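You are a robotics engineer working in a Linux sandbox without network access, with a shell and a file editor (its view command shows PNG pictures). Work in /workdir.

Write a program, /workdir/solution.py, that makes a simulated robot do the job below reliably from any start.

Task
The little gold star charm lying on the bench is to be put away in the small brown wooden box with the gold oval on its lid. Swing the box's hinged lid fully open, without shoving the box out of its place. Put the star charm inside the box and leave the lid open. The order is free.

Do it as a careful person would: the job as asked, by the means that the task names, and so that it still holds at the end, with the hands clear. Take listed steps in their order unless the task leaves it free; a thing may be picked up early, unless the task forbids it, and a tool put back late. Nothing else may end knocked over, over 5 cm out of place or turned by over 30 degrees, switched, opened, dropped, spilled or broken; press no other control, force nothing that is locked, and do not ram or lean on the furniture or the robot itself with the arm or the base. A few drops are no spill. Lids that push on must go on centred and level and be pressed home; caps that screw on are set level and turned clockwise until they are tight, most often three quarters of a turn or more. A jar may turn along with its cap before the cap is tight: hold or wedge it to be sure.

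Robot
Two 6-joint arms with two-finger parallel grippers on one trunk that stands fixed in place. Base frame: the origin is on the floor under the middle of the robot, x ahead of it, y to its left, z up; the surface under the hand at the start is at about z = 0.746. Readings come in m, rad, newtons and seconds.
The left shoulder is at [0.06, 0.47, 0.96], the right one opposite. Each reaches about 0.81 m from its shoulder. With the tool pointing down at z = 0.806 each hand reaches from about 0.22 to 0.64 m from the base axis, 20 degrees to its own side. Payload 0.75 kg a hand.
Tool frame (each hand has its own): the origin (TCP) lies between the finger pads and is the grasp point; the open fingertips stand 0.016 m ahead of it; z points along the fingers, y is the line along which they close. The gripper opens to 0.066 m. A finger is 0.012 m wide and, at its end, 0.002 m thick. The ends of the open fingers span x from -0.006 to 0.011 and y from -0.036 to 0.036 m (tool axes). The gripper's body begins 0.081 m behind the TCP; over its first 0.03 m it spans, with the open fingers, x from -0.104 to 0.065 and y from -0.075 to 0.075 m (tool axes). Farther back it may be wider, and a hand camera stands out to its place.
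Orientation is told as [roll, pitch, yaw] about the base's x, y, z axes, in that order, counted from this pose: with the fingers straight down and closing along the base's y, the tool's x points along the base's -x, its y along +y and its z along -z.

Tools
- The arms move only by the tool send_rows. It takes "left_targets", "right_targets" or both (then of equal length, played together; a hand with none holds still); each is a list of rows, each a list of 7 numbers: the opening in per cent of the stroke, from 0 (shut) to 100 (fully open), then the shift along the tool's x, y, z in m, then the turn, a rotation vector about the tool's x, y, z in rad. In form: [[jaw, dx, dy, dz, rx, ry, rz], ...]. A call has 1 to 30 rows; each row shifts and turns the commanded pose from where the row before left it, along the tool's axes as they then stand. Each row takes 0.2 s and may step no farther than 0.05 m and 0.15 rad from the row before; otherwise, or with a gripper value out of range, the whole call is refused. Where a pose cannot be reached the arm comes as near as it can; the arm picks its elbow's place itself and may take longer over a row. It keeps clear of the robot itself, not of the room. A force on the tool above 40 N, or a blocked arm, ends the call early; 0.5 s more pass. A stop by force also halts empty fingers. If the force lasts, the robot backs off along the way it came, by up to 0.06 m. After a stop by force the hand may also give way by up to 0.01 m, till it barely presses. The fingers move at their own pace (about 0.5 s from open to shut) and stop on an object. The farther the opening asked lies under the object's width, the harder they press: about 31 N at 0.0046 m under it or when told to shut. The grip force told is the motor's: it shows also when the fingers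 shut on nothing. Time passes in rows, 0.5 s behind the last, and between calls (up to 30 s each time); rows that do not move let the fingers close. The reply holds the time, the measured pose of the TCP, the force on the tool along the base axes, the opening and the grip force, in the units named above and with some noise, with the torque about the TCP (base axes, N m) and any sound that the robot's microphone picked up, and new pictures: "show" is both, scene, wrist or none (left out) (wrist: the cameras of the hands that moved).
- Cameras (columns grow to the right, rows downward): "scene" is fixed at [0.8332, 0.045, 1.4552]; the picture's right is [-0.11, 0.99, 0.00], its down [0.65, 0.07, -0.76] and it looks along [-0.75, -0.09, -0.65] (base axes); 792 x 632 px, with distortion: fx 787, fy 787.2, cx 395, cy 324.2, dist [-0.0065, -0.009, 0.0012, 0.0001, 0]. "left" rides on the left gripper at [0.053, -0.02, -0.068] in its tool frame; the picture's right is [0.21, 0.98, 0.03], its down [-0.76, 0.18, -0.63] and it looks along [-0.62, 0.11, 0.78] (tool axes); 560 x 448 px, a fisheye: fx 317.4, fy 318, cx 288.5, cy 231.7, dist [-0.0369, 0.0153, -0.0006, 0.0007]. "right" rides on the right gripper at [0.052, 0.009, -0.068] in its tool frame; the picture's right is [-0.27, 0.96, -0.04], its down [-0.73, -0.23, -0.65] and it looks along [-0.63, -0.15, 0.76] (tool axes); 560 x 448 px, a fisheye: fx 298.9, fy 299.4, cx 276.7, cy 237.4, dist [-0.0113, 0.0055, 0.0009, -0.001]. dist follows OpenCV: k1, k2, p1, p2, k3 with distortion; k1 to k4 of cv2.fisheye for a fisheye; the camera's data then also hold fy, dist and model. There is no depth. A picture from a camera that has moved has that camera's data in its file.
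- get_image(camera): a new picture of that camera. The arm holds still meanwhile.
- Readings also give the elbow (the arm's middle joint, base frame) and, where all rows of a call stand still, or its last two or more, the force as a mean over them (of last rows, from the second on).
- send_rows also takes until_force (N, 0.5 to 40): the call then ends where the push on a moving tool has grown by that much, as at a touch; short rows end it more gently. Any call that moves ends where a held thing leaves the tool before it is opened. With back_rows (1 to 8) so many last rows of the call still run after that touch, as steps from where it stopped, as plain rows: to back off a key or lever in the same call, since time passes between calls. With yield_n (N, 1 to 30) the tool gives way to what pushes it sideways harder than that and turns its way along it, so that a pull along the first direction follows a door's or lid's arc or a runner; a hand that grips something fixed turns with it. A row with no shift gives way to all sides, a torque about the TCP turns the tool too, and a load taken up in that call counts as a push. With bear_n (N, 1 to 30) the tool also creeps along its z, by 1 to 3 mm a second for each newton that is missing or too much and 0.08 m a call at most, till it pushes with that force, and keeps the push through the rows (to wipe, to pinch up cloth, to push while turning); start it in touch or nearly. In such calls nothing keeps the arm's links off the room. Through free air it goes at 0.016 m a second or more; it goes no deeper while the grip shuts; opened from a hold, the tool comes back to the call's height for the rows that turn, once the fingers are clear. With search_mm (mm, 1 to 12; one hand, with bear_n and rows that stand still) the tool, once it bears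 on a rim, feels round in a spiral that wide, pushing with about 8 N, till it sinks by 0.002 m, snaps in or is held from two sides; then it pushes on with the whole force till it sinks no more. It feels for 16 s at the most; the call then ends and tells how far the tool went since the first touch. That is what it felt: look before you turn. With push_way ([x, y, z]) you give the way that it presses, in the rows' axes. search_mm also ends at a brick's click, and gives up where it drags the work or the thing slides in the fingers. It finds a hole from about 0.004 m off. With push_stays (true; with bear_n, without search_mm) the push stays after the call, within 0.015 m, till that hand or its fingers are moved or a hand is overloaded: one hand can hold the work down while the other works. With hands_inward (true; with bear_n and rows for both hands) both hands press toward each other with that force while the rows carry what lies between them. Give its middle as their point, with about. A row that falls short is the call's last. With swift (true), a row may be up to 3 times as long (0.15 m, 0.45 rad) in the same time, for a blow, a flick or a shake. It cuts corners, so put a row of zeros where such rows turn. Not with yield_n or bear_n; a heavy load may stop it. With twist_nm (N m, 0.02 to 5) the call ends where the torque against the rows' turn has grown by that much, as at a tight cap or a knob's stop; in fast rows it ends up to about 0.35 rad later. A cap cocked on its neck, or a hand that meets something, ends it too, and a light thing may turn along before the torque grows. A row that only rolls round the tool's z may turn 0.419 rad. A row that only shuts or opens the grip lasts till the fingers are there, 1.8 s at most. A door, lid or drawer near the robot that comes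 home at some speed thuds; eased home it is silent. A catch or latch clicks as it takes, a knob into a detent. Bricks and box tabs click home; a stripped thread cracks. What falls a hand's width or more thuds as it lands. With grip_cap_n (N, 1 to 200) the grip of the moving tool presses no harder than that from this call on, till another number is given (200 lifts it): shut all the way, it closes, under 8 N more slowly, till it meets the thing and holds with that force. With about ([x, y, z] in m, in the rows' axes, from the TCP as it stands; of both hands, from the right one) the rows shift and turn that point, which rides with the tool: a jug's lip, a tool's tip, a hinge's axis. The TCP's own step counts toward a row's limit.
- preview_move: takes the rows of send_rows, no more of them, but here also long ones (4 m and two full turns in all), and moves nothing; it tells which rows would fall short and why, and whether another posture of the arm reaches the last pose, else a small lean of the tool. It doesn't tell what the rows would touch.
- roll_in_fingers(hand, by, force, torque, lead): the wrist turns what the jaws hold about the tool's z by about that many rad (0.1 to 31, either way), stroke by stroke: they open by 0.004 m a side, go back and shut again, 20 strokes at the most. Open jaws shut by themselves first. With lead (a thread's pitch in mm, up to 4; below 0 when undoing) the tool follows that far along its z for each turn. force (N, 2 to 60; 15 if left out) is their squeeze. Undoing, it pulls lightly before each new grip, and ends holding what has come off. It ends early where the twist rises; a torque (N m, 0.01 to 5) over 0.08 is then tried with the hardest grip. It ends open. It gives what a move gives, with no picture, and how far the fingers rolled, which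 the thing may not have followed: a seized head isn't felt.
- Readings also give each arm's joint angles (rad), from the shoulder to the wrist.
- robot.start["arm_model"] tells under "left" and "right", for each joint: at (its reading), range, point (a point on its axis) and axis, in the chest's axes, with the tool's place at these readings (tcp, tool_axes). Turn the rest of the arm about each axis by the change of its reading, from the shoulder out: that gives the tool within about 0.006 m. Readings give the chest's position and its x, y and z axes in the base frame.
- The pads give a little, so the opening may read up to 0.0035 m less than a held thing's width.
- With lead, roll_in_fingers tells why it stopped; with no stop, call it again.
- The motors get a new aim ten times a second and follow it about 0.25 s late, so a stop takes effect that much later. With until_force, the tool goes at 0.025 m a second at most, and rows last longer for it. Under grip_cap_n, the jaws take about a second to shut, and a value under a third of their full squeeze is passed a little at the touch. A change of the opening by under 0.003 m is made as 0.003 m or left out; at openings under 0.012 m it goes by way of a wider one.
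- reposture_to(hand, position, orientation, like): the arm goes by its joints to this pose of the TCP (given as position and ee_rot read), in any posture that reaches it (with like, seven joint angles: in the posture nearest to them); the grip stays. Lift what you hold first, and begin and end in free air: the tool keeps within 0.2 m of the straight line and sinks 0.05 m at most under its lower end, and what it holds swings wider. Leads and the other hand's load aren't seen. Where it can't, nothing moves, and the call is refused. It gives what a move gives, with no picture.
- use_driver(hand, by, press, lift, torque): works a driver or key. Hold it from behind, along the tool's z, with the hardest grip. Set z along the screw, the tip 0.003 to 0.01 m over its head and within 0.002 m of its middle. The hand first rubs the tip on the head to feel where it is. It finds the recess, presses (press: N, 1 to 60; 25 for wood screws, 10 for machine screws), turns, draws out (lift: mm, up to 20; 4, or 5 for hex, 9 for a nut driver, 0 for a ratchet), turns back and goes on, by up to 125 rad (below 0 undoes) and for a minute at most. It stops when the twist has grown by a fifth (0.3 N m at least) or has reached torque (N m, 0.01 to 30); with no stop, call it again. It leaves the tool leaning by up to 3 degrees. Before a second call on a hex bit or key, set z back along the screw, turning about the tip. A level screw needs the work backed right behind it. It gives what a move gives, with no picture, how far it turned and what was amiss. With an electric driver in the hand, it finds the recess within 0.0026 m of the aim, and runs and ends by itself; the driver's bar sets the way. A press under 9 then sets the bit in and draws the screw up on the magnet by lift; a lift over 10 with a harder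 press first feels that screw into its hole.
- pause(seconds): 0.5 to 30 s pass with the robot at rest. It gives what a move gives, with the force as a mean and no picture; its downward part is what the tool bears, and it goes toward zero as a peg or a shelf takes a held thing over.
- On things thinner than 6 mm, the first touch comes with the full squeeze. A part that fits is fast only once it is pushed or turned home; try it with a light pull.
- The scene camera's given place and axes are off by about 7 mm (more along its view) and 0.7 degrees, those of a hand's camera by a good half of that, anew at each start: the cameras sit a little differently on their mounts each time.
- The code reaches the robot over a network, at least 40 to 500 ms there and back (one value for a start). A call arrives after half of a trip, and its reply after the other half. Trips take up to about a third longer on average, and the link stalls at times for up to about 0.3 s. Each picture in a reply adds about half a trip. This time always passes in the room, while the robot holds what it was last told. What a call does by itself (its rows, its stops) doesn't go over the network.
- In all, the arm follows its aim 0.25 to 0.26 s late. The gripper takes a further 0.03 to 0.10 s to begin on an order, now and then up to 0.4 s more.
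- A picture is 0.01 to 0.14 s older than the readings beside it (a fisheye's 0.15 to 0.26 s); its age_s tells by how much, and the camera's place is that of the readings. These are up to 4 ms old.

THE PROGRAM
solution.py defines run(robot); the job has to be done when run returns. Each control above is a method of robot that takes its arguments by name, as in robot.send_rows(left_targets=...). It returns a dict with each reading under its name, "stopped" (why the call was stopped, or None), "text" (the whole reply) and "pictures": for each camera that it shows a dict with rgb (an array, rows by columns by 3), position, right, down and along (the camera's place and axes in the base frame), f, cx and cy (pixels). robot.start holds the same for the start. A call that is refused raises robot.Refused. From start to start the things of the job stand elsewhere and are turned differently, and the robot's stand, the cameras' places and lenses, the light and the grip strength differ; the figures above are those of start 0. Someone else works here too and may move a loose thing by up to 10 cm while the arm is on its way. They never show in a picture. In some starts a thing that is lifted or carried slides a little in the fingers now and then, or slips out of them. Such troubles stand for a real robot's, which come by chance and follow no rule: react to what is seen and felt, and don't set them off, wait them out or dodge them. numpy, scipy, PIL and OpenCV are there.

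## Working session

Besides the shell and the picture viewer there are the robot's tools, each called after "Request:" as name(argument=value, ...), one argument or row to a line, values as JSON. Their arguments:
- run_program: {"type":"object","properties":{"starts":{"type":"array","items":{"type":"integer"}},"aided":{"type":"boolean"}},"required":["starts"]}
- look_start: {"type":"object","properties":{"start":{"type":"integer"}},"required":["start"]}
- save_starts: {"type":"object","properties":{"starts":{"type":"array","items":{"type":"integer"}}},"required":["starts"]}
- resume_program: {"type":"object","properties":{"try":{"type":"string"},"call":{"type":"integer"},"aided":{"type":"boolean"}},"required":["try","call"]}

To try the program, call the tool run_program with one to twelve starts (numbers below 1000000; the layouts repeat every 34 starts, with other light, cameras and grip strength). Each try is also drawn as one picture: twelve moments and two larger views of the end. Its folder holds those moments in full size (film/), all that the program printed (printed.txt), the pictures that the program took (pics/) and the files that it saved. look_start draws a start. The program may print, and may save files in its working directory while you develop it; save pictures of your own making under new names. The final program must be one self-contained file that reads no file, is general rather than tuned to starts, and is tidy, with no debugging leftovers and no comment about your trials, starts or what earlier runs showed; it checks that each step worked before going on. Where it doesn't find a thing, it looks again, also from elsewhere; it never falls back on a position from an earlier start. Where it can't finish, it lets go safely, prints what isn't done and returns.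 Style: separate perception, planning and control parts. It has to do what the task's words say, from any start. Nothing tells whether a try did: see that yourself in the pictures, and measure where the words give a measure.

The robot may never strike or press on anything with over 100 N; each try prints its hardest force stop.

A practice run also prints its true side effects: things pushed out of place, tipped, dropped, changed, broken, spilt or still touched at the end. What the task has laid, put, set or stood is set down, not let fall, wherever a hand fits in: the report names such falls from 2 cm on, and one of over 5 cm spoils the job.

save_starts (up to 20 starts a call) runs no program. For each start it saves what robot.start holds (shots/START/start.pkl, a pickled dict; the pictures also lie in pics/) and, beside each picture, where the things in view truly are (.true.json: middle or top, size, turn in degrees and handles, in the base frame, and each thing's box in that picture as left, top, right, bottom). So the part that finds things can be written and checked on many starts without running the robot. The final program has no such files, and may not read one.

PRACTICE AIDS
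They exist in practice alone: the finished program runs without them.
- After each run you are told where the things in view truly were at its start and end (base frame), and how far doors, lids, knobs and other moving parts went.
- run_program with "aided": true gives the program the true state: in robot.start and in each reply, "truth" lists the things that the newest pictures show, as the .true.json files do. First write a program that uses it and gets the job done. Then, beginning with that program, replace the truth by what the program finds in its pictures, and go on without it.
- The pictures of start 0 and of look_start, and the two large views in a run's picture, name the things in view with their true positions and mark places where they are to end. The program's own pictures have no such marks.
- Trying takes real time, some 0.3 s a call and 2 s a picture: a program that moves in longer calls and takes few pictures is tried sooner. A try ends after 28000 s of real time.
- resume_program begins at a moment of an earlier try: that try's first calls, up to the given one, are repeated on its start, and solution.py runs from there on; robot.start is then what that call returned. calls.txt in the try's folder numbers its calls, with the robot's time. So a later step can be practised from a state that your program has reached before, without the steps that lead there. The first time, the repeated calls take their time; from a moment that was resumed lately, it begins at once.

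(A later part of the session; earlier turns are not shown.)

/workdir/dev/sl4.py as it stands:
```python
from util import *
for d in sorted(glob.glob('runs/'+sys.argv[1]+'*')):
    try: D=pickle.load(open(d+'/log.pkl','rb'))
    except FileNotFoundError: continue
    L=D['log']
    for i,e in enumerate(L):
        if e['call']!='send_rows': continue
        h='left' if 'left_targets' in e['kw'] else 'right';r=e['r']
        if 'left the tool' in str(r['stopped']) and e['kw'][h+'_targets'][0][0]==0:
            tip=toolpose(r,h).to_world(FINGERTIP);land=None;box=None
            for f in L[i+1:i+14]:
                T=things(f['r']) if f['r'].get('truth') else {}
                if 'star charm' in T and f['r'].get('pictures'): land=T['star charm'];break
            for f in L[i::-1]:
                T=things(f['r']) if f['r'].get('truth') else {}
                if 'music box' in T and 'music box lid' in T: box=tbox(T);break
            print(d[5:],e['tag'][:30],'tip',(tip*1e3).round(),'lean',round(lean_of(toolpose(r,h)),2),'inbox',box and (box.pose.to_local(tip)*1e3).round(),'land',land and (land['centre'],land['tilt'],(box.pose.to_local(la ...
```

Request:
run_program(
  starts=[408,409,410,411,412,413,414,415,416,417,418,419],
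  aided=true,
)

```text
start 408: the program ran to its end; ended at 168 s after 86 calls; force stops 0; side effects: none; picture: runs/060_start408/film.png
truly, at the start (base frame, m): music box lid middle [0.282, 0.133, 0.819], turned to 6.6 degrees (shut 0.0, open 100.0); star charm middle [0.416, -0.213, 0.749], turned -110.0 degrees; music box middle [0.282, 0.133, 0.777], turned 82.0 degrees; music box crank middle [0.346, 0.141, 0.776], turned to 0.5 degrees (shut 0.0, open 360.0); brush washer key middle [0.499, -0.234, 0.774], slid to -0.0 (shut 0.0, open 0.002); bangle middle [0.55, 0.029, 0.755], turned -101.0 degrees; nail drill switch middle [0.52, 0.268, 0.776], slid to 0.0 (shut 0.0, open 0.008); brush washer mat middle [0.567, -0.236, 0.78], turned to -0.0 degrees (shut 0.0, open 360.0); make-up brush middle [0.572, -0.076, 0.756], turned -2.0 degrees; ring dish middle [0.553, 0.047, 0.752], turned -101.0 degrees; make-up brush middle [0.571, -0.106, 0.756], turned -2.0 degrees; brush washer middle [0.553, -0.235, 0.785], turned -92.0 degrees; make-up brush middle [0.57, -0.136, 0.756], turned -2.0 degrees; nail drill middle [0.522, 0.265, 0.759], turned -62.0 degrees; ring middle [0.545, 0.092, 0.753], turned -101.0 degrees; gel brush middle [0.597, 0.365, 0.826], turned -92.0 degrees
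truly, at the end (base frame, m): 
truly, parts that move: music box lid turns from 0 (shut) to 100 (open) degrees: 6.6 at the start, 6.6 to 98.3 on the way, 98.3 at the end; music box crank turns from 0 (shut) to 360 (open) degrees: 0.5 at the start, 0.5 to 0.7 on the way, 0.7 at the end; brush washer key slides from 0 (shut) to 2 (open) mm: -0 at the start, -0 to -0 on the way, -0 at the end; nail drill switch slides from 0 (shut) to 8 (open) mm: 0 at the start, 0 to 0 on the way, 0 at the end; brush washer mat turns from 0 (shut) to 360 (open) degrees: -0 at the start, -0 to -0 on the way, -0 at the end; nail drill bit turns from 0 (shut) to 360 (open) degrees: 0 at the start, 0 to 0 on the way, 0 at the end; bag sealer arm turns from 0 (shut) to 18 (open) degrees: -0 at the start, -0 to -0 on the way, -0 at the end; music box swan turns from 0 (shut) to 360 (open) degrees: 0 at the start, -0.1 to 0 on the way, -0.1 at the end
The lid is open and the star lies in the box.

start 409: the program ran to its end; ended at 279 s after 152 calls; force stops 0; side effects: none; picture: runs/060_start409/film.png
truly, at the start (base frame, m): music box lid middle [0.329, 0.004, 0.822], turned to -0.0 degrees (shut 0.0, open 100.0); star charm middle [0.398, -0.161, 0.757], turned 63.0 degrees; music box middle [0.329, 0.004, 0.785], turned 98.0 degrees; music box crank middle [0.388, 0.03, 0.784], turned to 0.5 degrees (shut 0.0, open 360.0); ring middle [0.463, 0.177, 0.761], turned -68.0 degrees; brush washer key middle [0.477, -0.147, 0.782], slid to -0.0 (shut 0.0, open 0.002); nail drill bit middle [0.364, 0.264, 0.766], turned to 0.0 degrees (shut 0.0, open 360.0); bangle middle [0.5, 0.132, 0.763], turned -68.0 degrees; ring dish middle [0.494, 0.147, 0.76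], turned -68.0 degrees; ring middle [0.497, 0.192, 0.762], turned -68.0 degrees; water jug middle [0.488, -0.301, 0.817], turned -79.0 degrees; make-up brush middle [0.51, 0.032, 0.764], turned 4.0 degrees; brush washer mat middle [0.543, -0.128, 0.788], turned to -0.0 degrees (shut 0.0, open 360.0); make-up brush middle [0.513, 0.002, 0.764], turned 4.0 degrees; felt cleaning pad middle [0.505, 0.252, 0.768]; brush washer middle [0.529, -0.132, 0.793], turned -74.0 degrees
truly, at the end (base frame, m): music box lid middle [0.275, 0.0, 0.86], turned to 98.3 degrees (shut 0.0, open 100.0); star charm middle [0.325, -0.023, 0.785], turned -86.0 degrees; music box middle [0.326, 0.009, 0.785], turned 100.0 degrees; gel brush middle [0.489, 0.473, 0.834], turned -86.0 degrees; gel brush middle [0.487, 0.5, 0.834], turned -86.0 degrees; bag sealer arm middle [0.401, -0.53, 0.821], turned to -0.0 degrees (shut 0.0, open 18.0); nail polish cap middle [0.518, 0.413, 0.809], turned -110.0 degrees; nail drill switch middle [0.384, 0.354, 0.784], slid to 0.0 (shut 0.0, open 0.008); gel brush pot middle [0.488, 0.486, 0.797], turned -86.0 degrees; nail polish cap middle [0.521, 0.377, 0.809], turned -83.0 degrees; nail polish cap middle [0.523, 0.341, 0.809], turned -64.0 degrees; nail drill middle [0.383, 0.35, 0.767], turned -102.0 degrees; loose nail tip middle [0.402, 0.46, 0.757], turned 39.0 degrees; loose nail tip middle [0.438, 0.453, 0.757], turned -66.0 degrees; nail polish bottle middle [0.518, 0.413, 0.778], turned -110.0 degrees; packing board middle [0.322, -0.533, 0.766], turned -86.0 degrees
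truly, parts that move: music box lid turns from 0 (shut) to 100 (open) degrees: -0 at the start, -0 to 98.3 on the way, 98.3 at the end; music box crank turns from 0 (shut) to 360 (open) degrees: 0.5 at the start, 0.5 to 6.3 on the way, 6.3 at the end; brush washer key slides from 0 (shut) to 2 (open) mm: -0 at the start, -0 to -0 on the way, -0 at the end; nail drill bit turns from 0 (shut) to 360 (open) degrees: 0 at the start, 0 to 0 on the way, 0 at the end; brush washer mat turns from 0 (shut) to 360 (open) degrees: -0 at the start, -0 to -0 on the way, -0 at the end; bag sealer arm turns from 0 (shut) to 18 (open) degrees: -0 at the start, -0 to -0 on the way, -0 at the end; ultrasonic cleaner key slides from 0 (shut) to 2 (open) mm: -0 at the start, -0 to -0 on the way, -0 at the end; nail drill switch slides from 0 (shut) to 8 (open) mm: 0 at the start, 0 to 0 on the way, 0 at the end
Setback: there is no room for this grip on the star.
The lid is open and the star lies in the box.

start 410: the program ran to its end; ended at 324 s after 177 calls; force stops 0; side effects: none; picture: runs/060_start410/film.png
truly, at the start (base frame, m): music box lid middle [0.349, -0.005, 0.819], turned to -0.0 degrees (shut 0.0, open 100.0); star charm middle [0.335, -0.085, 0.754], turned -44.0 degrees; music box middle [0.349, -0.004, 0.782], turned -38.0 degrees; music box crank middle [0.324, -0.064, 0.781], turned to 0.5 degrees (shut 0.0, open 360.0); nail drill bit middle [0.493, 0.186, 0.763], turned to 0.0 degrees (shut 0.0, open 360.0); ring middle [0.506, 0.121, 0.758], turned -90.0 degrees; nail drill switch middle [0.481, 0.277, 0.781], slid to 0.0 (shut 0.0, open 0.008); brush washer key middle [0.503, -0.152, 0.779], slid to -0.0 (shut 0.0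, open 0.002); bangle middle [0.524, 0.062, 0.76], turned -90.0 degrees; ring dish middle [0.524, 0.08, 0.757], turned -90.0 degrees; ring middle [0.544, 0.12, 0.759], turned -90.0 degrees; nail drill middle [0.481, 0.273, 0.764], turned -83.0 degrees; felt cleaning pad middle [0.551, 0.191, 0.765]; water jug middle [0.514, -0.319, 0.814], turned -157.0 degrees; brush washer mat middle [0.565, -0.18, 0.785], turned to -0.0 degrees (shut 0.0, open 360.0); make-up brush middle [0.522, -0.027, 0.761], turned -5.0 degrees
truly, at the end (base frame, m): music box lid middle [0.386, 0.041, 0.857], turned to 99.1 degrees (shut 0.0, open 100.0); star charm middle [0.339, 0.026, 0.782], turned 12.0 degrees; music box middle [0.354, -0.001, 0.782], turned -38.0 degrees; bag sealer arm middle [0.326, -0.565, 0.818], turned to -0.0 degrees (shut 0.0, open 18.0); gel brush middle [0.57, 0.412, 0.831], turned -95.0 degrees; gel brush middle [0.572, 0.439, 0.831], turned -95.0 degrees; packing board middle [0.248, -0.556, 0.801], turned -95.0 degrees; water jug middle [0.514, -0.319, 0.814], turned -157.0 degrees; loose nail tip middle [0.482, 0.413, 0.754], turned 30.0 degrees; tin of wax middle [0.518, -0.489, 0.768], turned -95.0 degrees; bag sealer middle [0.324, -0.582, 0.777], turned -95.0 degrees; tin of wax middle [0.524, -0.414, 0.768], turned -95.0 degrees; emery board middle [0.49, 0.512, 0.753], turned -92.0 degrees; gel brush pot middle [0.571, 0.425, 0.794], turned -95.0 degrees; nail drill switch middle [0.481, 0.277, 0.781], slid to 0.0 (shut 0.0, open 0.008); loose nail tip middle [0.516, 0.4, 0.754], turned -75.0 degrees
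truly, parts that move: music box lid turns from 0 (shut) to 100 (open) degrees: -0 at the start, -0 to 99.1 on the way, 99.1 at the end; music box crank turns from 0 (shut) to 360 (open) degrees: 0.5 at the start, 0.5 to 7.5 on the way, 7.5 at the end; nail drill bit turns from 0 (shut) to 360 (open) degrees: 0 at the start, 0 to 0 on the way, 0 at the end; nail drill switch slides from 0 (shut) to 8 (open) mm: 0 at the start, 0 to 0 on the way, 0 at the end; brush washer key slides from 0 (shut) to 2 (open) mm: -0 at the start, -0 to -0 on the way, -0 at the end; brush washer mat turns from 0 (shut) to 360 (open) degrees: -0 at the start, -0 to -0 on the way, -0 at the end; bag sealer arm turns from 0 (shut) to 18 (open) degrees: -0 at the start, -0 to -0 on the way, -0 at the end; music box swan turns from 0 (shut) to 360 (open) degrees: -0 at the start, -0.1 to 14.4 on the way, 14.3 at the end
The lid is open and the star lies in the box.

start 411: the program ran to its end; ended at 357 s after 189 calls; force stops 0; side effects: none; picture: runs/060_start411/film.png
truly, at the start (base frame, m): music box lid middle [0.303, 0.152, 0.822], turned to -0.0 degrees (shut 0.0, open 100.0); star charm middle [0.348, -0.269, 0.757], turned 166.0 degrees; music box middle [0.303, 0.152, 0.785], turned 179.0 degrees; music box crank middle [0.287, 0.214, 0.784], turned to 0.5 degrees (shut 0.0, open 360.0); brush washer key middle [0.46, -0.222, 0.782], slid to -0.0 (shut 0.0, open 0.002); nail drill switch middle [0.454, 0.29, 0.784], slid to 0.0 (shut 0.0, open 0.008); brush washer mat middle [0.528, -0.227, 0.788], turned to -0.0 degrees (shut 0.0, open 360.0); nail drill middle [0.456, 0.287, 0.767], turned -52.0 degrees; brush washer middle [0.514, -0.226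, 0.793], turned -94.0 degrees; nail polish cap middle [0.554, 0.239, 0.809], turned -56.0 degrees; make-up brush middle [0.537, -0.097, 0.764], turned -4.0 degrees; make-up brush middle [0.535, -0.127, 0.764], turned -4.0 degrees; make-up brush middle [0.54, -0.056, 0.764], turned 9.0 degrees; bangle middle [0.545, 0.033, 0.763], turned -85.0 degrees; nail drill bit middle [0.511, 0.218, 0.765], turned to 0.0 degrees (shut 0.0, open 360.0); ring dish middle [0.544, 0.05, 0.76], turned -85.0 degrees
truly, at the end (base frame, m): music box lid middle [0.304, 0.1, 0.86], turned to 99.5 degrees (shut 0.0, open 100.0); star charm middle [0.276, 0.145, 0.785], turned 87.0 degrees; music box middle [0.305, 0.153, 0.785], turned 179.0 degrees; water jug middle [0.501, -0.374, 0.817], turned -114.0 degrees; bag sealer arm middle [0.351, -0.608, 0.821], turned to -0.0 degrees (shut 0.0, open 18.0); gel brush middle [0.581, 0.399, 0.834], turned -94.0 degrees; gel brush middle [0.579, 0.373, 0.834], turned -94.0 degrees; nail drill switch middle [0.454, 0.29, 0.784], slid to 0.0 (shut 0.0, open 0.008); emery board middle [0.498, 0.472, 0.756], turned -91.0 degrees; loose nail tip middle [0.495, 0.383, 0.757], turned 44.0 degrees; tin of wax middle [0.547, -0.454, 0.771], turned -94.0 degrees; nail drill middle [0.456, 0.287, 0.767], turned -52.0 degrees; tin of wax middle [0.542, -0.529, 0.771], turned -94.0 degrees; gel brush pot middle [0.58, 0.386, 0.797], turned -94.0 degrees; emery board middle [0.533, 0.486, 0.756], turned 79.0 degrees; packing board middle [0.273, -0.6, 0.766], turned -94.0 degrees
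truly, parts that move: music box lid turns from 0 (shut) to 100 (open) degrees: -0 at the start, -0 to 99.5 on the way, 99.5 at the end; music box crank turns from 0 (shut) to 360 (open) degrees: 0.5 at the start, 0.5 to 6.5 on the way, 6.5 at the end; brush washer key slides from 0 (shut) to 2 (open) mm: -0 at the start, -0 to -0 on the way, -0 at the end; nail drill switch slides from 0 (shut) to 8 (open) mm: 0 at the start, 0 to 0 on the way, 0 at the end; brush washer mat turns from 0 (shut) to 360 (open) degrees: -0 at the start, -0 to -0 on the way, -0 at the end; nail drill bit turns from 0 (shut) to 360 (open) degrees: 0 at the start, 0 to 0 on the way, 0 at the end; bag sealer arm turns from 0 (shut) to 18 (open) degrees: -0 at the start, -0 to -0 on the way, -0 at the end; dust collector switch slides from 0 (shut) to 8 (open) mm: 0 at the start, 0 to 0 on the way, 0 at the end
Setback: the right hand was stopped: stopped in row 12 (right hand): the held thing left the tool; the commanded pose is now the measured one.
Setback: the right hand was stopped: stopped in row 8 (right hand): the held thing left the tool; the commanded pose is now the measured one.
The lid is open and the star lies in the box.

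start 412: the program ran to its end; ended at 192 s after 88 calls; force stops 0; side effects: none; picture: runs/060_start412/film.png
truly, at the start (base frame, m): music box lid middle [0.339, -0.028, 0.825], turned to 12.0 degrees (shut 0.0, open 100.0); star charm middle [0.276, -0.157, 0.751], turned 132.0 degrees; music box middle [0.34, -0.028, 0.779], turned 82.0 degrees; music box crank middle [0.404, -0.02, 0.778], turned to 0.5 degrees (shut 0.0, open 360.0); ring middle [0.497, 0.037, 0.755], turned -53.0 degrees; brush washer key middle [0.495, -0.278, 0.776], slid to -0.0 (shut 0.0, open 0.002); nail drill switch middle [0.492, 0.254, 0.778], slid to 0.0 (shut 0.0, open 0.008); ring middle [0.526, 0.058, 0.756], turned -53.0 degrees; water jug middle [0.499, -0.41, 0.811], turned -116.0 degrees; nail drill middle [0.495, 0.251, 0.761], turned -40.0 degrees; ring dish middle [0.538, 0.012, 0.754], turned -53.0 degrees; brush washer mat middle [0.563, -0.276, 0.782], turned to -0.0 degrees (shut 0.0, open 360.0); bangle middle [0.549, -0.003, 0.757], turned -53.0 degrees; brush washer middle [0.549, -0.277, 0.787], turned -88.0 degrees; nail polish cap middle [0.598, 0.181, 0.803], turned -102.0 degrees; make-up brush middle [0.542, -0.164, 0.758], turned -6.0 degrees
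truly, at the end (base frame, m): music box lid middle [0.282, -0.021, 0.855], turned to 97.0 degrees (shut 0.0, open 100.0); star charm middle [0.312, -0.035, 0.788], turned -49.0 degrees; music box middle [0.333, -0.029, 0.779], turned 81.0 degrees; water jug middle [0.499, -0.41, 0.811], turned -116.0 degrees; bag sealer arm middle [0.341, -0.638, 0.815], turned to -0.0 degrees (shut 0.0, open 18.0); gel brush middle [0.607, 0.36, 0.828], turned -96.0 degrees; gel brush middle [0.604, 0.334, 0.828], turned -96.0 degrees; brush washer key middle [0.495, -0.278, 0.776], slid to -0.0 (shut 0.0, open 0.002); emery board middle [0.526, 0.436, 0.75], turned -93.0 degrees; tin of wax middle [0.543, -0.491, 0.765], turned -96.0 degrees; loose nail tip middle [0.517, 0.336, 0.751], turned 29.0 degrees; nail drill switch middle [0.492, 0.254, 0.778], slid to 0.0 (shut 0.0, open 0.008); emery board middle [0.561, 0.447, 0.75], turned -103.0 degrees; tin of wax middle [0.535, -0.566, 0.765], turned -96.0 degrees; brush washer mat middle [0.563, -0.276, 0.782], turned to -0.0 degrees (shut 0.0, open 360.0); nail drill middle [0.495, 0.251, 0.761], turned -40.0 degrees
truly, parts that move: music box lid turns from 0 (shut) to 100 (open) degrees: 12 at the start, 10.9 to 98 on the way, 97 at the end; music box crank turns from 0 (shut) to 360 (open) degrees: 0.5 at the start, 0.5 to 1.7 on the way, 1.7 at the end; brush washer key slides from 0 (shut) to 2 (open) mm: -0 at the start, -0 to -0 on the way, -0 at the end; nail drill switch slides from 0 (shut) to 8 (open) mm: 0 at the start, 0 to 0 on the way, 0 at the end; brush washer mat turns from 0 (shut) to 360 (open) degrees: -0 at the start, -0 to -0 on the way, -0 at the end; ultrasonic cleaner key slides from 0 (shut) to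 2 (open) mm: -0 at the start, -0 to -0 on the way, -0 at the end; nail drill bit turns from 0 (shut) to 360 (open) degrees: 0 at the start, 0 to 0 on the way, 0 at the end; music box swan turns from 0 (shut) to 360 (open) degrees: 0 at the start, -0.1 to 0 on the way, -0.1 at the end
Setback: there is no room for this grip on the star.
Setback: the right hand was stopped: stopped in row 3 (right hand): the held thing left the tool; the commanded pose is now the measured one.
The lid is open and the star lies in the box.

start 413: the program ran to its end; ended at 163 s after 86 calls; force stops 0; side effects: none; picture: runs/060_start413/film.png
truly, at the start (base frame, m): music box lid middle [0.363, 0.138, 0.826], turned to 18.2 degrees (shut 0.0, open 100.0); star charm middle [0.292, -0.004, 0.748], turned 129.0 degrees; music box middle [0.362, 0.135, 0.776], turned -30.0 degrees; music box crank middle [0.345, 0.073, 0.775], turned to 0.5 degrees (shut 0.0, open 360.0); brush washer key middle [0.489, -0.135, 0.773], slid to -0.0 (shut 0.0, open 0.002); brush washer mat middle [0.557, -0.128, 0.779], turned to -0.0 degrees (shut 0.0, open 360.0); make-up brush middle [0.543, 0.001, 0.755], turned 6.0 degrees; brush washer middle [0.543, -0.129, 0.784], turned -84.0 degrees; make-up brush middle [0.54, 0.043, 0.755], turned -4.0 degrees; nail drill switch middle [0.379, 0.32, 0.775], slid to 0.0 (shut 0.0, open 0.008); make-up brush middle [0.551, -0.034, 0.755], turned -8.0 degrees; nail drill middle [0.38, 0.317, 0.758], turned -72.0 degrees; bangle middle [0.552, 0.138, 0.754], turned -78.0 degrees; nail drill bit middle [0.407, 0.233, 0.757], turned to 0.0 degrees (shut 0.0, open 360.0); ring dish middle [0.548, 0.154, 0.751], turned -78.0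 degrees; nail polish cap middle [0.519, 0.328, 0.8], turned -93.0 degrees
truly, at the end (base frame, m): 
truly, parts that move: music box lid turns from 0 (shut) to 100 (open) degrees: 18.2 at the start, 18.1 to 99.5 on the way, 99.4 at the end; music box crank turns from 0 (shut) to 360 (open) degrees: 0.5 at the start, 0.5 to 1.1 on the way, 1.1 at the end; brush washer key slides from 0 (shut) to 2 (open) mm: -0 at the start, -0 to -0 on the way, -0 at the end; brush washer mat turns from 0 (shut) to 360 (open) degrees: -0 at the start, -0 to -0 on the way, -0 at the end; nail drill switch slides from 0 (shut) to 8 (open) mm: 0 at the start, 0 to 0 on the way, 0 at the end; nail drill bit turns from 0 (shut) to 360 (open) degrees: 0 at the start, 0 to 0 on the way, 0 at the end; bag sealer arm turns from 0 (shut) to 18 (open) degrees: -0 at the start, -0 to -0 on the way, -0 at the end; music box swan turns from 0 (shut) to 360 (open) degrees: 0 at the start, -0.1 to 0 on the way, -0.1 at the end
The lid is open and the star lies in the box.

start 414: the program ran to its end; ended at 427 s after 221 calls; force stops 0; side effects: none; picture: runs/060_start414/film.png
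truly, at the start (base frame, m): music box lid middle [0.317, 0.182, 0.815], turned to -0.0 degrees (shut 0.0, open 100.0); star charm middle [0.424, -0.153, 0.75], turned -70.0 degrees; music box middle [0.317, 0.182, 0.778], turned 45.0 degrees; music box crank middle [0.372, 0.15, 0.777], turned to 0.5 degrees (shut 0.0, open 360.0); brush washer key middle [0.508, -0.138, 0.775], slid to -0.0 (shut 0.0, open 0.002); brush washer mat middle [0.576, -0.137, 0.781], turned to -0.0 degrees (shut 0.0, open 360.0); brush washer middle [0.562, -0.137, 0.786], turned -89.0 degrees; make-up brush middle [0.574, -0.007, 0.757], turned 1.0 degrees; make-up brush middle [0.575, -0.037, 0.757], turned 1.0 degrees; make-up brush middle [0.574, 0.023, 0.757], turned 1.0 degrees; nail drill bit middle [0.447, 0.228, 0.759], turned to 0.0 degrees (shut 0.0, open 360.0); bangle middle [0.598, 0.128, 0.756], turned -90.0 degrees; ring dish middle [0.598, 0.146, 0.754], turned -90.0 degrees; water jug middle [0.56, -0.286, 0.81], turned -109.0 degrees; ring middle [0.581, 0.19, 0.754], turned -90.0 degrees; ultrasonic cleaner key middle [0.689, -0.001, 0.781], slid to -0.0 (shut 0.0, open 0.002)
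truly, at the end (base frame, m): music box lid middle [0.279, 0.22, 0.853], turned to 100.0 degrees (shut 0.0, open 100.0); star charm middle [0.285, 0.157, 0.778], turned 105.0 degrees; music box middle [0.318, 0.184, 0.778], turned 47.0 degrees; bag sealer arm middle [0.429, -0.531, 0.814], turned to -0.0 degrees (shut 0.0, open 18.0); gel brush middle [0.58, 0.464, 0.827], turned -89.0 degrees; packing board middle [0.351, -0.529, 0.759], turned -89.0 degrees; gel brush middle [0.58, 0.491, 0.827], turned -89.0 degrees; loose nail tip middle [0.435, 0.493, 0.75], turned 2.0 degrees; bag sealer middle [0.429, -0.549, 0.773], turned -90.0 degrees; nail drill switch middle [0.487, 0.311, 0.777], slid to 0.0 (shut 0.0, open 0.008); loose nail tip middle [0.503, 0.462, 0.75], turned -80.0 degrees; nail drill middle [0.485, 0.307, 0.76], turned -116.0 degrees; gel brush pot middle [0.58, 0.478, 0.79], turned -89.0 degrees; nail polish cap middle [0.606, 0.403, 0.802], turned -114.0 degrees; emery board middle [0.491, 0.557, 0.749], turned -86.0 degrees; nail polish cap middle [0.606, 0.367, 0.802], turned -87.0 degrees
truly, parts that move: music box lid turns from 0 (shut) to 100 (open) degrees: -0 at the start, -0 to 100 on the way, 100 at the end; music box crank turns from 0 (shut) to 360 (open) degrees: 0.5 at the start, 0.5 to 2.9 on the way, 2.9 at the end; brush washer key slides from 0 (shut) to 2 (open) mm: -0 at the start, -0 to -0 on the way, -0 at the end; brush washer mat turns from 0 (shut) to 360 (open) degrees: -0 at the start, -0 to -0 on the way, -0 at the end; nail drill bit turns from 0 (shut) to 360 (open) degrees: 0 at the start, 0 to 0 on the way, 0 at the end; ultrasonic cleaner key slides from 0 (shut) to 2 (open) mm: -0 at the start, -0 to -0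 on the way, -0 at the end; bag sealer arm turns from 0 (shut) to 18 (open) degrees: -0 at the start, -0 to -0 on the way, -0 at the end; nail drill switch slides from 0 (shut) to 8 (open) mm: 0 at the start, 0 to 0 on the way, 0 at the end
Setback: the star is not in sight.
Setback: the left hand was stopped: stopped in row 11 (left hand): the held thing left the tool; the commanded pose is now the measured one.
The lid is open and the star lies in the box.

start 415: the program ran to its end; ended at 148 s after 76 calls; force stops 0; side effects: none; picture: runs/060_start415/film.png
truly, at the start (base frame, m): music box lid middle [0.373, 0.198, 0.824], turned to 13.1 degrees (shut 0.0, open 100.0); star charm middle [0.418, -0.145, 0.75], turned -118.0 degrees; music box middle [0.373, 0.197, 0.778], turned 24.0 degrees; nail drill switch middle [0.383, 0.367, 0.776], slid to 0.0 (shut 0.0, open 0.008); nail polish cap middle [0.494, 0.383, 0.802], turned -68.0 degrees; nail drill middle [0.385, 0.363, 0.759], turned -66.0 degrees; nail drill bit middle [0.421, 0.283, 0.758], turned to 0.0 degrees (shut 0.0, open 360.0); gel brush middle [0.491, 0.508, 0.826], turned -85.0 degrees; nail polish cap middle [0.525, 0.413, 0.802], turned -82.0 degrees; nail polish cap middle [0.522, 0.449, 0.802], turned -109.0 degrees; nail polish bottle middle [0.494, 0.383, 0.77], turned -68.0 degrees; gel brush middle [0.488, 0.534, 0.826], turned -85.0 degrees; felt cleaning pad middle [0.512, 0.287, 0.76]; loose nail tip middle [0.405, 0.493, 0.749], turned 40.0 degrees; music box crank middle [0.414, 0.147, 0.777], turned to 0.5 degrees (shut 0.0, open 360.0); nail polish bottle middle [0.525, 0.413, 0.77], turned -82.0 degrees
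truly, at the end (base frame, m): music box lid middle [0.349, 0.248, 0.852], turned to 99.4 degrees (shut 0.0, open 100.0); star charm middle [0.338, 0.203, 0.778], turned -126.0 degrees; music box middle [0.371, 0.199, 0.778], turned 24.0 degrees; bag sealer arm middle [0.427, -0.497, 0.813], turned to -0.0 degrees (shut 0.0, open 18.0); nail polish cap middle [0.494, 0.383, 0.802], turned -68.0 degrees; nail drill switch middle [0.383, 0.367, 0.776], slid to 0.0 (shut 0.0, open 0.008); nail polish cap middle [0.522, 0.449, 0.802], turned -109.0 degrees; nail polish cap middle [0.525, 0.413, 0.802], turned -82.0 degrees; nail drill middle [0.385, 0.363, 0.759], turned -66.0 degrees; packing board middle [0.349, -0.502, 0.759], turned -84.0 degrees; loose nail tip middle [0.405, 0.493, 0.749], turned 40.0 degrees; bag sealer middle [0.428, -0.515, 0.772], turned -85.0 degrees; loose nail tip middle [0.441, 0.486, 0.749], turned -65.0 degrees; nail polish bottle middle [0.494, 0.383, 0.77], turned -68.0 degrees; nail polish bottle middle [0.522, 0.449, 0.77], turned -109.0 degrees; nail polish bottle middle [0.525, 0.413, 0.77], turned -82.0 degrees
truly, parts that move: music box lid turns from 0 (shut) to 100 (open) degrees: 13.1 at the start, 13.1 to 99.4 on the way, 99.4 at the end; nail drill switch slides from 0 (shut) to 8 (open) mm: 0 at the start, 0 to 0 on the way, 0 at the end; nail drill bit turns from 0 (shut) to 360 (open) degrees: 0 at the start, 0 to 0 on the way, 0 at the end; music box crank turns from 0 (shut) to 360 (open) degrees: 0.5 at the start, 0.5 to 0.7 on the way, 0.7 at the end; bag sealer arm turns from 0 (shut) to 18 (open) degrees: -0 at the start, -0 to -0 on the way, -0 at the end; brush washer key slides from 0 (shut) to 2 (open) mm: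 -0 at the start, -0 to -0 on the way, -0 at the end; music box swan turns from 0 (shut) to 360 (open) degrees: -0.1 at the start, -0.1 to -0.1 on the way, -0.1 at the end; brush washer mat turns from 0 (shut) to 360 (open) degrees: -0 at the start, -0 to -0 on the way, -0 at the end
The lid is open and the star lies in the box.

start 416: the program ran to its end; ended at 151 s after 82 calls; force stops 0; side effects: none; picture: runs/060_start416/film.png
truly, at the start (base frame, m): music box lid middle [0.382, 0.213, 0.826], turned to 9.1 degrees (shut 0.0, open 100.0); star charm middle [0.368, -0.005, 0.755], turned -41.0 degrees; music box middle [0.382, 0.212, 0.783], turned 10.0 degrees; gel brush middle [0.559, 0.446, 0.832], turned -92.0 degrees; gel brush middle [0.56, 0.473, 0.832], turned -92.0 degrees; nail drill switch middle [0.471, 0.307, 0.782], slid to 0.0 (shut 0.0, open 0.008); nail polish cap middle [0.539, 0.3, 0.807], turned -61.0 degrees; music box crank middle [0.41, 0.154, 0.782], turned to 0.5 degrees (shut 0.0, open 360.0); nail polish cap middle [0.582, 0.384, 0.807], turned -116.0 degrees; nail drill middle [0.472, 0.304, 0.765], turned -66.0 degrees; nail polish cap middle [0.585, 0.338, 0.807], turned -102.0 degrees; loose nail tip middle [0.472, 0.442, 0.754], turned 33.0 degrees; gel brush pot middle [0.559, 0.46, 0.794], turned -92.0 degrees; loose nail tip middle [0.507, 0.431, 0.754], turned -72.0 degrees; nail polish bottle middle [0.539, 0.3, 0.775], turned -61.0 degrees; nail polish bottle middle [0.582, 0.384, 0.775], turned -116.0 degrees
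truly, at the end (base frame, m): music box lid middle [0.373, 0.267, 0.858], turned to 98.9 degrees (shut 0.0, open 100.0); star charm middle [0.347, 0.229, 0.783], turned -9.0 degrees; music box middle [0.381, 0.214, 0.783], turned 9.0 degrees; bag sealer arm middle [0.371, -0.542, 0.818], turned to -0.0 degrees (shut 0.0, open 18.0); gel brush middle [0.559, 0.446, 0.832], turned -92.0 degrees; gel brush middle [0.56, 0.473, 0.832], turned -92.0 degrees; bag sealer middle [0.371, -0.56, 0.778], turned -92.0 degrees; packing board middle [0.293, -0.538, 0.764], turned -91.0 degrees; loose nail tip middle [0.472, 0.442, 0.754], turned 33.0 degrees; nail drill switch middle [0.471, 0.307, 0.782], slid to 0.0 (shut 0.0, open 0.008); gel brush pot middle [0.559, 0.46, 0.794], turned -92.0 degrees; nail polish cap middle [0.582, 0.384, 0.807], turned -116.0 degrees; nail polish cap middle [0.539, 0.3, 0.807], turned -61.0 degrees; water jug middle [0.511, -0.303, 0.814], turned -112.0 degrees; loose nail tip middle [0.507, 0.431, 0.754], turned -72.0 degrees; nail drill middle [0.472, 0.304, 0.765], turned -66.0 degrees
truly, parts that move: music box lid turns from 0 (shut) to 100 (open) degrees: 9.1 at the start, 9 to 98.9 on the way, 98.9 at the end; nail drill switch slides from 0 (shut) to 8 (open) mm: 0 at the start, 0 to 0 on the way, 0 at the end; music box crank turns from 0 (shut) to 360 (open) degrees: 0.5 at the start, 0.5 to 0.7 on the way, 0.7 at the end; bag sealer arm turns from 0 (shut) to 18 (open) degrees: -0 at the start, -0 to -0 on the way, -0 at the end; nail drill bit turns from 0 (shut) to 360 (open) degrees: 0 at the start, 0 to 0 on the way, 0 at the end; music box swan turns from 0 (shut) to 360 (open) degrees: 0 at the start, -0.1 to 0 on the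 way, -0.1 at the end; brush washer key slides from 0 (shut) to 2 (open) mm: -0 at the start, -0 to -0 on the way, -0 at the end; brush washer mat turns from 0 (shut) to 360 (open) degrees: -0 at the start, -0 to -0 on the way, -0 at the end
The lid is open and the star lies in the box.

start 417: the program ran to its end; ended at 151 s after 80 calls; force stops 0; side effects: none; picture: runs/060_start417/film.png
truly, at the start (base frame, m): music box lid middle [0.3, 0.078, 0.828], turned to 7.4 degrees (shut 0.0, open 100.0); star charm middle [0.324, -0.109, 0.758], turned -41.0 degrees; music box middle [0.299, 0.078, 0.786], turned -104.0 degrees; nail drill bit middle [0.404, 0.297, 0.766], turned to 0.0 degrees (shut 0.0, open 360.0); music box crank middle [0.235, 0.076, 0.785], turned to 0.5 degrees (shut 0.0, open 360.0); nail drill switch middle [0.471, 0.359, 0.785], slid to 0.0 (shut 0.0, open 0.008); nail drill middle [0.469, 0.357, 0.768], turned -137.0 degrees; ring middle [0.548, 0.199, 0.762], turned -81.0 degrees; nail polish cap middle [0.579, 0.352, 0.81], turned -41.0 degrees; brush washer key middle [0.597, -0.077, 0.783], slid to -0.0 (shut 0.0, open 0.002); ring middle [0.583, 0.205, 0.762], turned -81.0 degrees; ring dish middle [0.572, 0.161, 0.761], turned -81.0 degrees; bangle middle [0.574, 0.143, 0.763], turned -81.0 degrees; felt cleaning pad middle [0.591, 0.27, 0.768]; water jug middle [0.594, -0.259, 0.818], turned -107.0 degrees; nail polish bottle middle [0.579, 0.352, 0.779], turned -41.0 degrees
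truly, at the end (base frame, m): music box lid middle [0.351, 0.061, 0.861], turned to 98.8 degrees (shut 0.0, open 100.0); star charm middle [0.302, 0.039, 0.786], turned -101.0 degrees; music box middle [0.3, 0.074, 0.786], turned -104.0 degrees; bag sealer arm middle [0.474, -0.51, 0.821], turned to -0.0 degrees (shut 0.0, open 18.0); nail drill switch middle [0.471, 0.359, 0.785], slid to 0.0 (shut 0.0, open 0.008); packing board middle [0.396, -0.512, 0.767], turned -87.0 degrees; gel brush middle [0.578, 0.491, 0.835], turned -87.0 degrees; gel brush middle [0.577, 0.518, 0.835], turned -87.0 degrees; nail drill middle [0.469, 0.357, 0.768], turned -137.0 degrees; bag sealer middle [0.475, -0.528, 0.781], turned -87.0 degrees; loose nail tip middle [0.492, 0.48, 0.757], turned 38.0 degrees; nail drill bit middle [0.404, 0.297, 0.766], turned to 0.0 degrees (shut 0.0, open 360.0); loose nail tip middle [0.527, 0.472, 0.757], turned -67.0 degrees; gel brush pot middle [0.578, 0.504, 0.798], turned -87.0 degrees; nail polish cap middle [0.607, 0.431, 0.81], turned -111.0 degrees; emery board middle [0.485, 0.579, 0.757], turned -84.0 degrees
truly, parts that move: music box lid turns from 0 (shut) to 100 (open) degrees: 7.4 at the start, 7.4 to 98.8 on the way, 98.8 at the end; nail drill bit turns from 0 (shut) to 360 (open) degrees: 0 at the start, 0 to 0 on the way, 0 at the end; music box crank turns from 0 (shut) to 360 (open) degrees: 0.5 at the start, 0.5 to 0.7 on the way, 0.7 at the end; nail drill switch slides from 0 (shut) to 8 (open) mm: 0 at the start, 0 to 0 on the way, 0 at the end; brush washer key slides from 0 (shut) to 2 (open) mm: -0 at the start, -0 to -0 on the way, -0 at the end; bag sealer arm turns from 0 (shut) to 18 (open) degrees: -0 at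 the start, -0 to -0 on the way, -0 at the end; music box swan turns from 0 (shut) to 360 (open) degrees: 0 at the start, -0.1 to 0 on the way, -0.1 at the end
The lid is open and the star lies in the box.

start 418: the program ran to its end; ended at 316 s after 166 calls; force stops 0; side effects: none; picture: runs/060_start418/film.png
truly, at the start (base frame, m): music box lid middle [0.368, 0.142, 0.822], turned to -0.0 degrees (shut 0.0, open 100.0); star charm middle [0.377, -0.09, 0.757], turned 3.0 degrees; music box middle [0.368, 0.142, 0.785], turned -67.0 degrees; gel brush middle [0.535, 0.398, 0.834], turned -89.0 degrees; nail polish cap middle [0.51, 0.323, 0.809], turned -39.0 degrees; gel brush middle [0.534, 0.425, 0.834], turned -89.0 degrees; nail drill switch middle [0.437, 0.296, 0.784], slid to 0.0 (shut 0.0, open 0.008); nail polish cap middle [0.561, 0.337, 0.809], turned -114.0 degrees; nail drill middle [0.439, 0.292, 0.767], turned -66.0 degrees; nail polish cap middle [0.53, 0.234, 0.809], turned -33.0 degrees; nail polish bottle middle [0.51, 0.323, 0.777], turned -39.0 degrees; gel brush pot middle [0.534, 0.411, 0.796], turned -89.0 degrees; music box crank middle [0.317, 0.102, 0.784], turned to 0.5 degrees (shut 0.0, open 360.0); loose nail tip middle [0.448, 0.39, 0.756], turned 36.0 degrees; brush washer key middle [0.466, -0.205, 0.782], slid to -0.0 (shut 0.0, open 0.002); loose nail tip middle [0.483, 0.38, 0.756], turned -69.0 degrees
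truly, at the end (base frame, m): music box lid middle [0.417, 0.163, 0.859], turned to 100.0 degrees (shut 0.0, open 100.0); star charm middle [0.368, 0.185, 0.785], turned 5.0 degrees; music box middle [0.367, 0.143, 0.785], turned -69.0 degrees; gel brush middle [0.534, 0.425, 0.834], turned -89.0 degrees; gel brush middle [0.535, 0.398, 0.834], turned -89.0 degrees; bag sealer arm middle [0.389, -0.598, 0.82], turned to -0.0 degrees (shut 0.0, open 18.0); nail polish cap middle [0.51, 0.323, 0.809], turned -39.0 degrees; gel brush pot middle [0.534, 0.411, 0.796], turned -89.0 degrees; water jug middle [0.519, -0.353, 0.816], turned -109.0 degrees; nail drill switch middle [0.437, 0.296, 0.784], slid to 0.0 (shut 0.0, open 0.008); loose nail tip middle [0.448, 0.39, 0.756], turned 36.0 degrees; emery board middle [0.445, 0.491, 0.756], turned 94.0 degrees; nail polish cap middle [0.561, 0.337, 0.809], turned -114.0 degrees; loose nail tip middle [0.483, 0.38, 0.756], turned -69.0 degrees; emery board middle [0.479, 0.505, 0.756], turned -96.0 degrees; nail drill middle [0.439, 0.292, 0.767], turned -66.0 degrees
truly, parts that move: music box lid turns from 0 (shut) to 100 (open) degrees: -0 at the start, -0 to 100 on the way, 100 at the end; nail drill switch slides from 0 (shut) to 8 (open) mm: 0 at the start, 0 to 0 on the way, 0 at the end; music box crank turns from 0 (shut) to 360 (open) degrees: 0.5 at the start, 0.5 to 4.9 on the way, 4.9 at the end; brush washer key slides from 0 (shut) to 2 (open) mm: -0 at the start, -0 to -0 on the way, -0 at the end; bag sealer arm turns from 0 (shut) to 18 (open) degrees: -0 at the start, -0 to -0 on the way, -0 at the end; nail drill bit turns from 0 (shut) to 360 (open) degrees: 0 at the start, 0 to 0 on the way,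 0 at the end; music box swan turns from 0 (shut) to 360 (open) degrees: -0 at the start, -0.1 to -0 on the way, -0.1 at the end; brush washer mat turns from 0 (shut) to 360 (open) degrees: -0 at the start, -0 to -0 on the way, -0 at the end
Setback: the work is not where it was.
The lid is open and the star lies in the box.

start 419: the program ran to its end; ended at 245 s after 108 calls; force stops 0; side effects: none; picture: runs/060_start419/film.png
truly, at the start (base frame, m): music box lid middle [0.302, -0.064, 0.828], turned to 17.3 degrees (shut 0.0, open 100.0); star charm middle [0.234, -0.204, 0.751], turned 62.0 degrees; music box middle [0.303, -0.062, 0.779], turned 153.0 degrees; water jug middle [0.424, -0.381, 0.81], turned -122.0 degrees; music box crank middle [0.316, 0.001, 0.778], turned to 0.5 degrees (shut 0.0, open 360.0); brush washer mat middle [0.471, -0.235, 0.781], turned to -0.0 degrees (shut 0.0, open 360.0); brush washer key middle [0.403, -0.236, 0.776], slid to -0.0 (shut 0.0, open 0.002); brush washer middle [0.457, -0.235, 0.786], turned -89.0 degrees; tin of wax middle [0.515, -0.481, 0.765], turned -96.0 degrees; wax warmer dial middle [0.614, -0.356, 0.787], turned to 0.0 degrees (shut 0.0, open 120.0); tin of wax middle [0.507, -0.555, 0.765], turned -96.0 degrees; wax warmer lid middle [0.712, -0.367, 0.843], turned to -0.0 degrees (shut 0.0, open 100.0); bag sealer arm middle [0.313, -0.626, 0.814], turned to -0.0 degrees (shut 0.0, open 18.0); make-up brush middle [0.516, -0.154, 0.758], turned -6.0 degrees; ring middle [0.529, 0.076, 0.754], turned -99.0 degrees; bangle middle [0.537, 0.016, 0.756], turned -99.0 degrees
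truly, at the end (base frame, m): music box lid middle [0.276, -0.114, 0.853], turned to 100.0 degrees (shut 0.0, open 100.0); music box middle [0.301, -0.067, 0.779], turned 152.0 degrees; water jug middle [0.424, -0.381, 0.81], turned -122.0 degrees; bag sealer arm middle [0.313, -0.626, 0.814], turned to -0.0 degrees (shut 0.0, open 18.0); gel brush middle [0.585, 0.37, 0.827], turned -96.0 degrees; gel brush middle [0.582, 0.343, 0.827], turned -96.0 degrees; emery board middle [0.505, 0.446, 0.75], turned -93.0 degrees; tin of wax middle [0.515, -0.481, 0.765], turned -96.0 degrees; loose nail tip middle [0.495, 0.346, 0.75], turned 29.0 degrees; nail drill switch middle [0.474, 0.27, 0.777], slid to 0.0 (shut 0.0, open 0.008); tin of wax middle [0.507, -0.555, 0.765], turned -96.0 degrees; emery board middle [0.54, 0.457, 0.75], turned -103.0 degrees; brush washer key middle [0.403, -0.236, 0.776], slid to -0.0 (shut 0.0, open 0.002); gel brush pot middle [0.583, 0.357, 0.79], turned -96.0 degrees; nail drill middle [0.477, 0.267, 0.76], turned -36.0 degrees; loose nail tip middle [0.556, 0.398, 0.75], turned -41.0 degrees
truly, parts that move: music box lid turns from 0 (shut) to 100 (open) degrees: 17.3 at the start, 17.2 to 100 on the way, 100 at the end; music box crank turns from 0 (shut) to 360 (open) degrees: 0.5 at the start, 0.5 to 0.8 on the way, 0.8 at the end; brush washer mat turns from 0 (shut) to 360 (open) degrees: -0 at the start, -0 to -0 on the way, -0 at the end; brush washer key slides from 0 (shut) to 2 (open) mm: -0 at the start, -0 to -0 on the way, -0 at the end; wax warmer dial turns from 0 (shut) to 120 (open) degrees: 0 at the start, 0 to 0 on the way, 0 at the end; wax warmer lid turns from 0 (shut) to 100 (open) degrees: -0 at the start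, -0 to -0 on the way, -0 at the end; bag sealer arm turns from 0 (shut) to 18 (open) degrees: -0 at the start, -0 to -0 on the way, -0 at the end; music box swan turns from 0 (shut) to 360 (open) degrees: 0 at the start, -0.1 to 0.1 on the way, -0.1 at the end
The lid is open and the star lies in the box.
```

```bash
cd /workdir; for d in runs/060_*; do echo -n "${d:14} "; grep -o 'lid [0-9.]* box .* star .*' $d/out.txt | tail -1 | sed 's/.* lid/lid/'; done; python dev/sl4.py 060; echo; sed -n '/plan_grip/,$p' runs/060_start412/out.txt | grep -v -e 'every row' | sed 's/miss \[[^]]*\]//; s/<stand_astride_star//' | cut -c1-185 | head -48
```

```text
408 lid 98.3 box [0.281, 0.134, 0.777] 81.0 t0 star [0.256, 0.109, 0.777] t0
409 lid 98.3 box [0.326, 0.009, 0.785] 100.0 t0 star [0.325, -0.023, 0.785] t0
410 lid 99.1 box [0.354, -0.001, 0.782] -38.0 t0 star [0.339, 0.026, 0.782] t0
411 lid 99.5 box [0.305, 0.153, 0.785] 179.0 t0 star [0.276, 0.145, 0.785] t0
412 lid 97.0 box [0.333, -0.029, 0.779] 81.0 t0 star [0.312, -0.035, 0.788] t90
413 lid 99.4 box [0.363, 0.142, 0.776] -29.0 t0 star [0.335, 0.17, 0.776] t0
414 lid 100.0 box [0.318, 0.184, 0.778] 47.0 t0 star [0.285, 0.157, 0.778] t180
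415 lid 99.4 box [0.371, 0.199, 0.778] 24.0 t0 star [0.338, 0.203, 0.778] t0
416 lid 98.9 box [0.381, 0.214, 0.783] 9.0 t0 star [0.347, 0.229, 0.783] t0
417 lid 98.8 box [0.3, 0.074, 0.786] -104.0 t0 star [0.302, 0.039, 0.786] t0
418 lid 100.0 box [0.367, 0.143, 0.785] -69.0 t0 star [0.368, 0.185, 0.785] t0
419 lid 100.0 box [0.301, -0.067, 0.779] 152.0 t0 star [0.268, -0.064, 0.779] t0
060_start411 glide<carry<travel tip [ 342. -194.  778.] lean 0.06 inbox [-346.  -43.   24.] land ([0.348, -0.215, 0.757], 0, array([-367.,  -50.,    3.]), 22)
060_start411 glide<carry<travel tip [290. -30. 790.] lean 0.15 inbox [-184.   12.   36.] land ([0.305, -0.044, 0.757], 0, array([-197.,   -4.,    3.]), 21)
060_start412 limber<home_in<deliver_star tip [325. -44. 873.] lean 0.32 inbox [ -6. -16. 125.] land ([0.312, -0.035, 0.788], 90, array([-20.,  -9.,  40.]), 15)
060_start412 set_jaws<recover tip [325. -44. 873.] lean 0.32 inbox [ -6. -16. 125.] land ([0.312, -0.035, 0.788], 90, array([-20.,  -9.,  40.]), 15)
060_start414 glide<carry<travel tip [417. -51. 853.] lean 0.77 inbox [ 233. -105.  106.] land ([0.412, -0.024, 0.75], 180, array([211., -88.,   3.]), 28)

   k plan_grip 56 Grip(hand='right', corner=6, lean=np.float64(-0.3), opening=0.044) cpu3
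57 r travel<travel<home_in at [ 295.3 -176.5  836. ]  w 44.1 F [2. 2. 7.]  lid 97.0 box [0.333, -0.029, 0.779] 81.0 t0 star [0.276, -0.157, 0.751] t0
58 r limber<home_in<pick_star at [ 296.1 -164.2  850.6]  w 44.1 F [ 2.  2. -9.]  lid 97.0 box [0.333, -0.029, 0.779] 81.0 t0 star [0.276, -0.157, 0.751] t0
59 r limber<home_in<pick_star at [ 303.2 -168.   847. ]  w 44.1 F [-13.  -9.   1.]  lid 97.0 box [0.333, -0.029, 0.779] 81.0 t0 star [0.276, -0.157, 0.751] t0
60 r limber<home_in<pick_star at [ 299.  -170.7  838.7]  w 44.1 F [1. 2. 7.]  lid 97.0 box [0.333, -0.029, 0.779] 81.0 t0 star [0.276, -0.157, 0.751] t0
61 r limber<home_in<pick_star at [ 294.8 -176.6  836. ]  w 44.1 F [14. 11. -5.]  lid 97.0 box [0.333, -0.029, 0.779] 81.0 t0 star [0.276, -0.157, 0.751] t0
   k refind_star 62 [ 273.7 -163.   749.5] d [-4.3  2.3] -2 1.33 
63 r glide<settle<<lambda> at [ 278.1 -168.3  776.3]  w 44.1 F [3. 2. 7.]  lid 97.0 box [0.333, -0.029, 0.779] 81.0 t0 star [0.22, -0.229, 0.751] t0
   k refind_star 64 [ 217.7 -234.3  749.5] d [-56.  -71.3] -2 1.31 
   !! Setback 64 there is no room for this grip on the star
   k plan_grip 64 Grip(hand='right', corner=7, lean=np.float64(-0.6), opening=0.044) cpu3
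65 r travel<travel<home_in at [ 264.3 -230.3  823.3]  w 44.1 F [-13.  -8.   2.]  lid 97.0 box [0.333, -0.029, 0.779] 81.0 t0 star [0.22, -0.229, 0.751] t0
66 r limber<home_in<pick_star at [ 266.4 -221.2  831.8]  w 44.1 F [ -1.  -1. -10.]  lid 97.0 box [0.333, -0.029, 0.779] 81.0 t0 star [0.22, -0.229, 0.751] t0
67 r limber<home_in<pick_star at [ 272.6 -222.4  833.6]  w 44.1 F [-14.  -8.   2.]  lid 97.0 box [0.333, -0.029, 0.779] 81.0 t0 star [0.22, -0.229, 0.751] t0
68 r limber<home_in<pick_star at [ 267.3 -224.9  827. ]  w 44.1 F [3. 2. 6.]  lid 97.0 box [0.333, -0.029, 0.779] 81.0 t0 star [0.22, -0.229, 0.751] t0
69 r limber<home_in<pick_star at [ 265.1 -229.6  825.3]  w 44.1 F [14.  9. -7.]  lid 97.0 box [0.333, -0.029, 0.779] 81.0 t0 star [0.22, -0.229, 0.751] t0
   k refind_star 70 [ 216.  -235.3  749.5] d [-1.7 -1. ] -2 1.34 
71 r glide<settle<<lambda> at [ 230.4 -232.4  773.9]  w 44.1 F [4. 2. 6.]  lid 97.0 box [0.333, -0.029, 0.779] 81.0 t0 star [0.22, -0.229, 0.751] t0
   k refind_star 72 [ 216.4 -234.3  749.5] d [0.4 1. ] 2 1.35 
73 r glide<settle<touch_down at [ 212.6 -231.   757.3]  w 44.1 F [4. 2. 6.]  lid 97.0 box [0.333, -0.029, 0.779] 81.0 t0 star [0.22, -0.229, 0.751] t0
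74 r glide<settle<touch_down at [ 212.4 -231.8  757. ]  w 44.1 F [2. 2. 3.]  lid 97.0 box [0.333, -0.029, 0.779] 81.0 t0 star [0.22, -0.229, 0.751] t0
75 r glide<touch_down at [ 212.3 -232.2  750.9]  w 44.1 F [2. 2. 6.]  lid 97.0 box [0.333, -0.029, 0.779] 81.0 t0 star [0.22, -0.229, 0.751] t0
76 r glide<touch_down at [ 212.3 -232.5  750.3]  w 43.3 F [-11. -10.  16.]  lid 97.0 box [0.333, -0.029, 0.779] 81.0 t0 star [0.22, -0.229, 0.751] t0
78 r _ease_to<relax<touch_down at [ 212.4 -232.5  750.6]  w 43.3 F [ 4.  3. -3.]  lid 97.0 box [0.333, -0.029, 0.779] 81.0 t0 star [0.22, -0.229, 0.751] t0
   k refind_star 79 [ 218.8 -234.7  751.1] d [ 2.4 -0.4] 0 1.26 
80 r set_jaws<pick_star<g at [ 212.7 -232.3  750.5]  w 24.7 F [2. 1. 0.]  lid 97.0 box [0.333, -0.029, 0.779] 81.0 t0 star [0.22, -0.228, 0.752] t0
   k pick_star 80 w 24.7 cpu3
82 r glide<carry<travel at [334.4 -71.4 847.7]  w 24.7 F [-13. -17.  -1.]  lid 97.0 box [0.333, -0.029, 0.779] 81.0 t0 star [0.329, -0.067, 0.853] t36
   !! 83 stopped in row 3 (right hand): the held thing left the tool; [] None
   !! Setback 83 the right hand was stopped: stopped in row 3 (right hand): the held thing left the tool; the commanded pose is now the measured one
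   !! 84 stopped in row 1 (right hand): the held thing left the tool; [] None
   !! Setback 84 the right hand was stopped: stopped in row 1 (right hand): the held thing left the tool; the commanded pose is now the measured one
86 r travel<travel<view_from_above at [373.  -58.8 920.4]  w 65.7 F [-20. -17.  -4.]  lid 97.0 box [0.333, -0.029, 0.779] 81.0 t0 star [0.312, -0.035, 0.788] t90
   sight 87 right 0.86 [ 1.8 -4.  -1.1] [ 0.   0.  -0.3] lid 96.7 box [334.3 -40.5 746.8] -9.6  lid 97.0 box [0.333, -0.029, 0.779] 81.0 t0 star [0.312, -0.035, 0.788] t90
   k star_in_box 87 True 
   k locate_star 87 None 
88 r travel<travel<park at [ 368.3 -440.3 1039.8]  w 65.7 F [17.  2.  4.]  lid 97.0 box [0.333, -0.029, 0.779] 81.0 t0 star [0.312, -0.035, 0.788] t90
cpu 16.7
```

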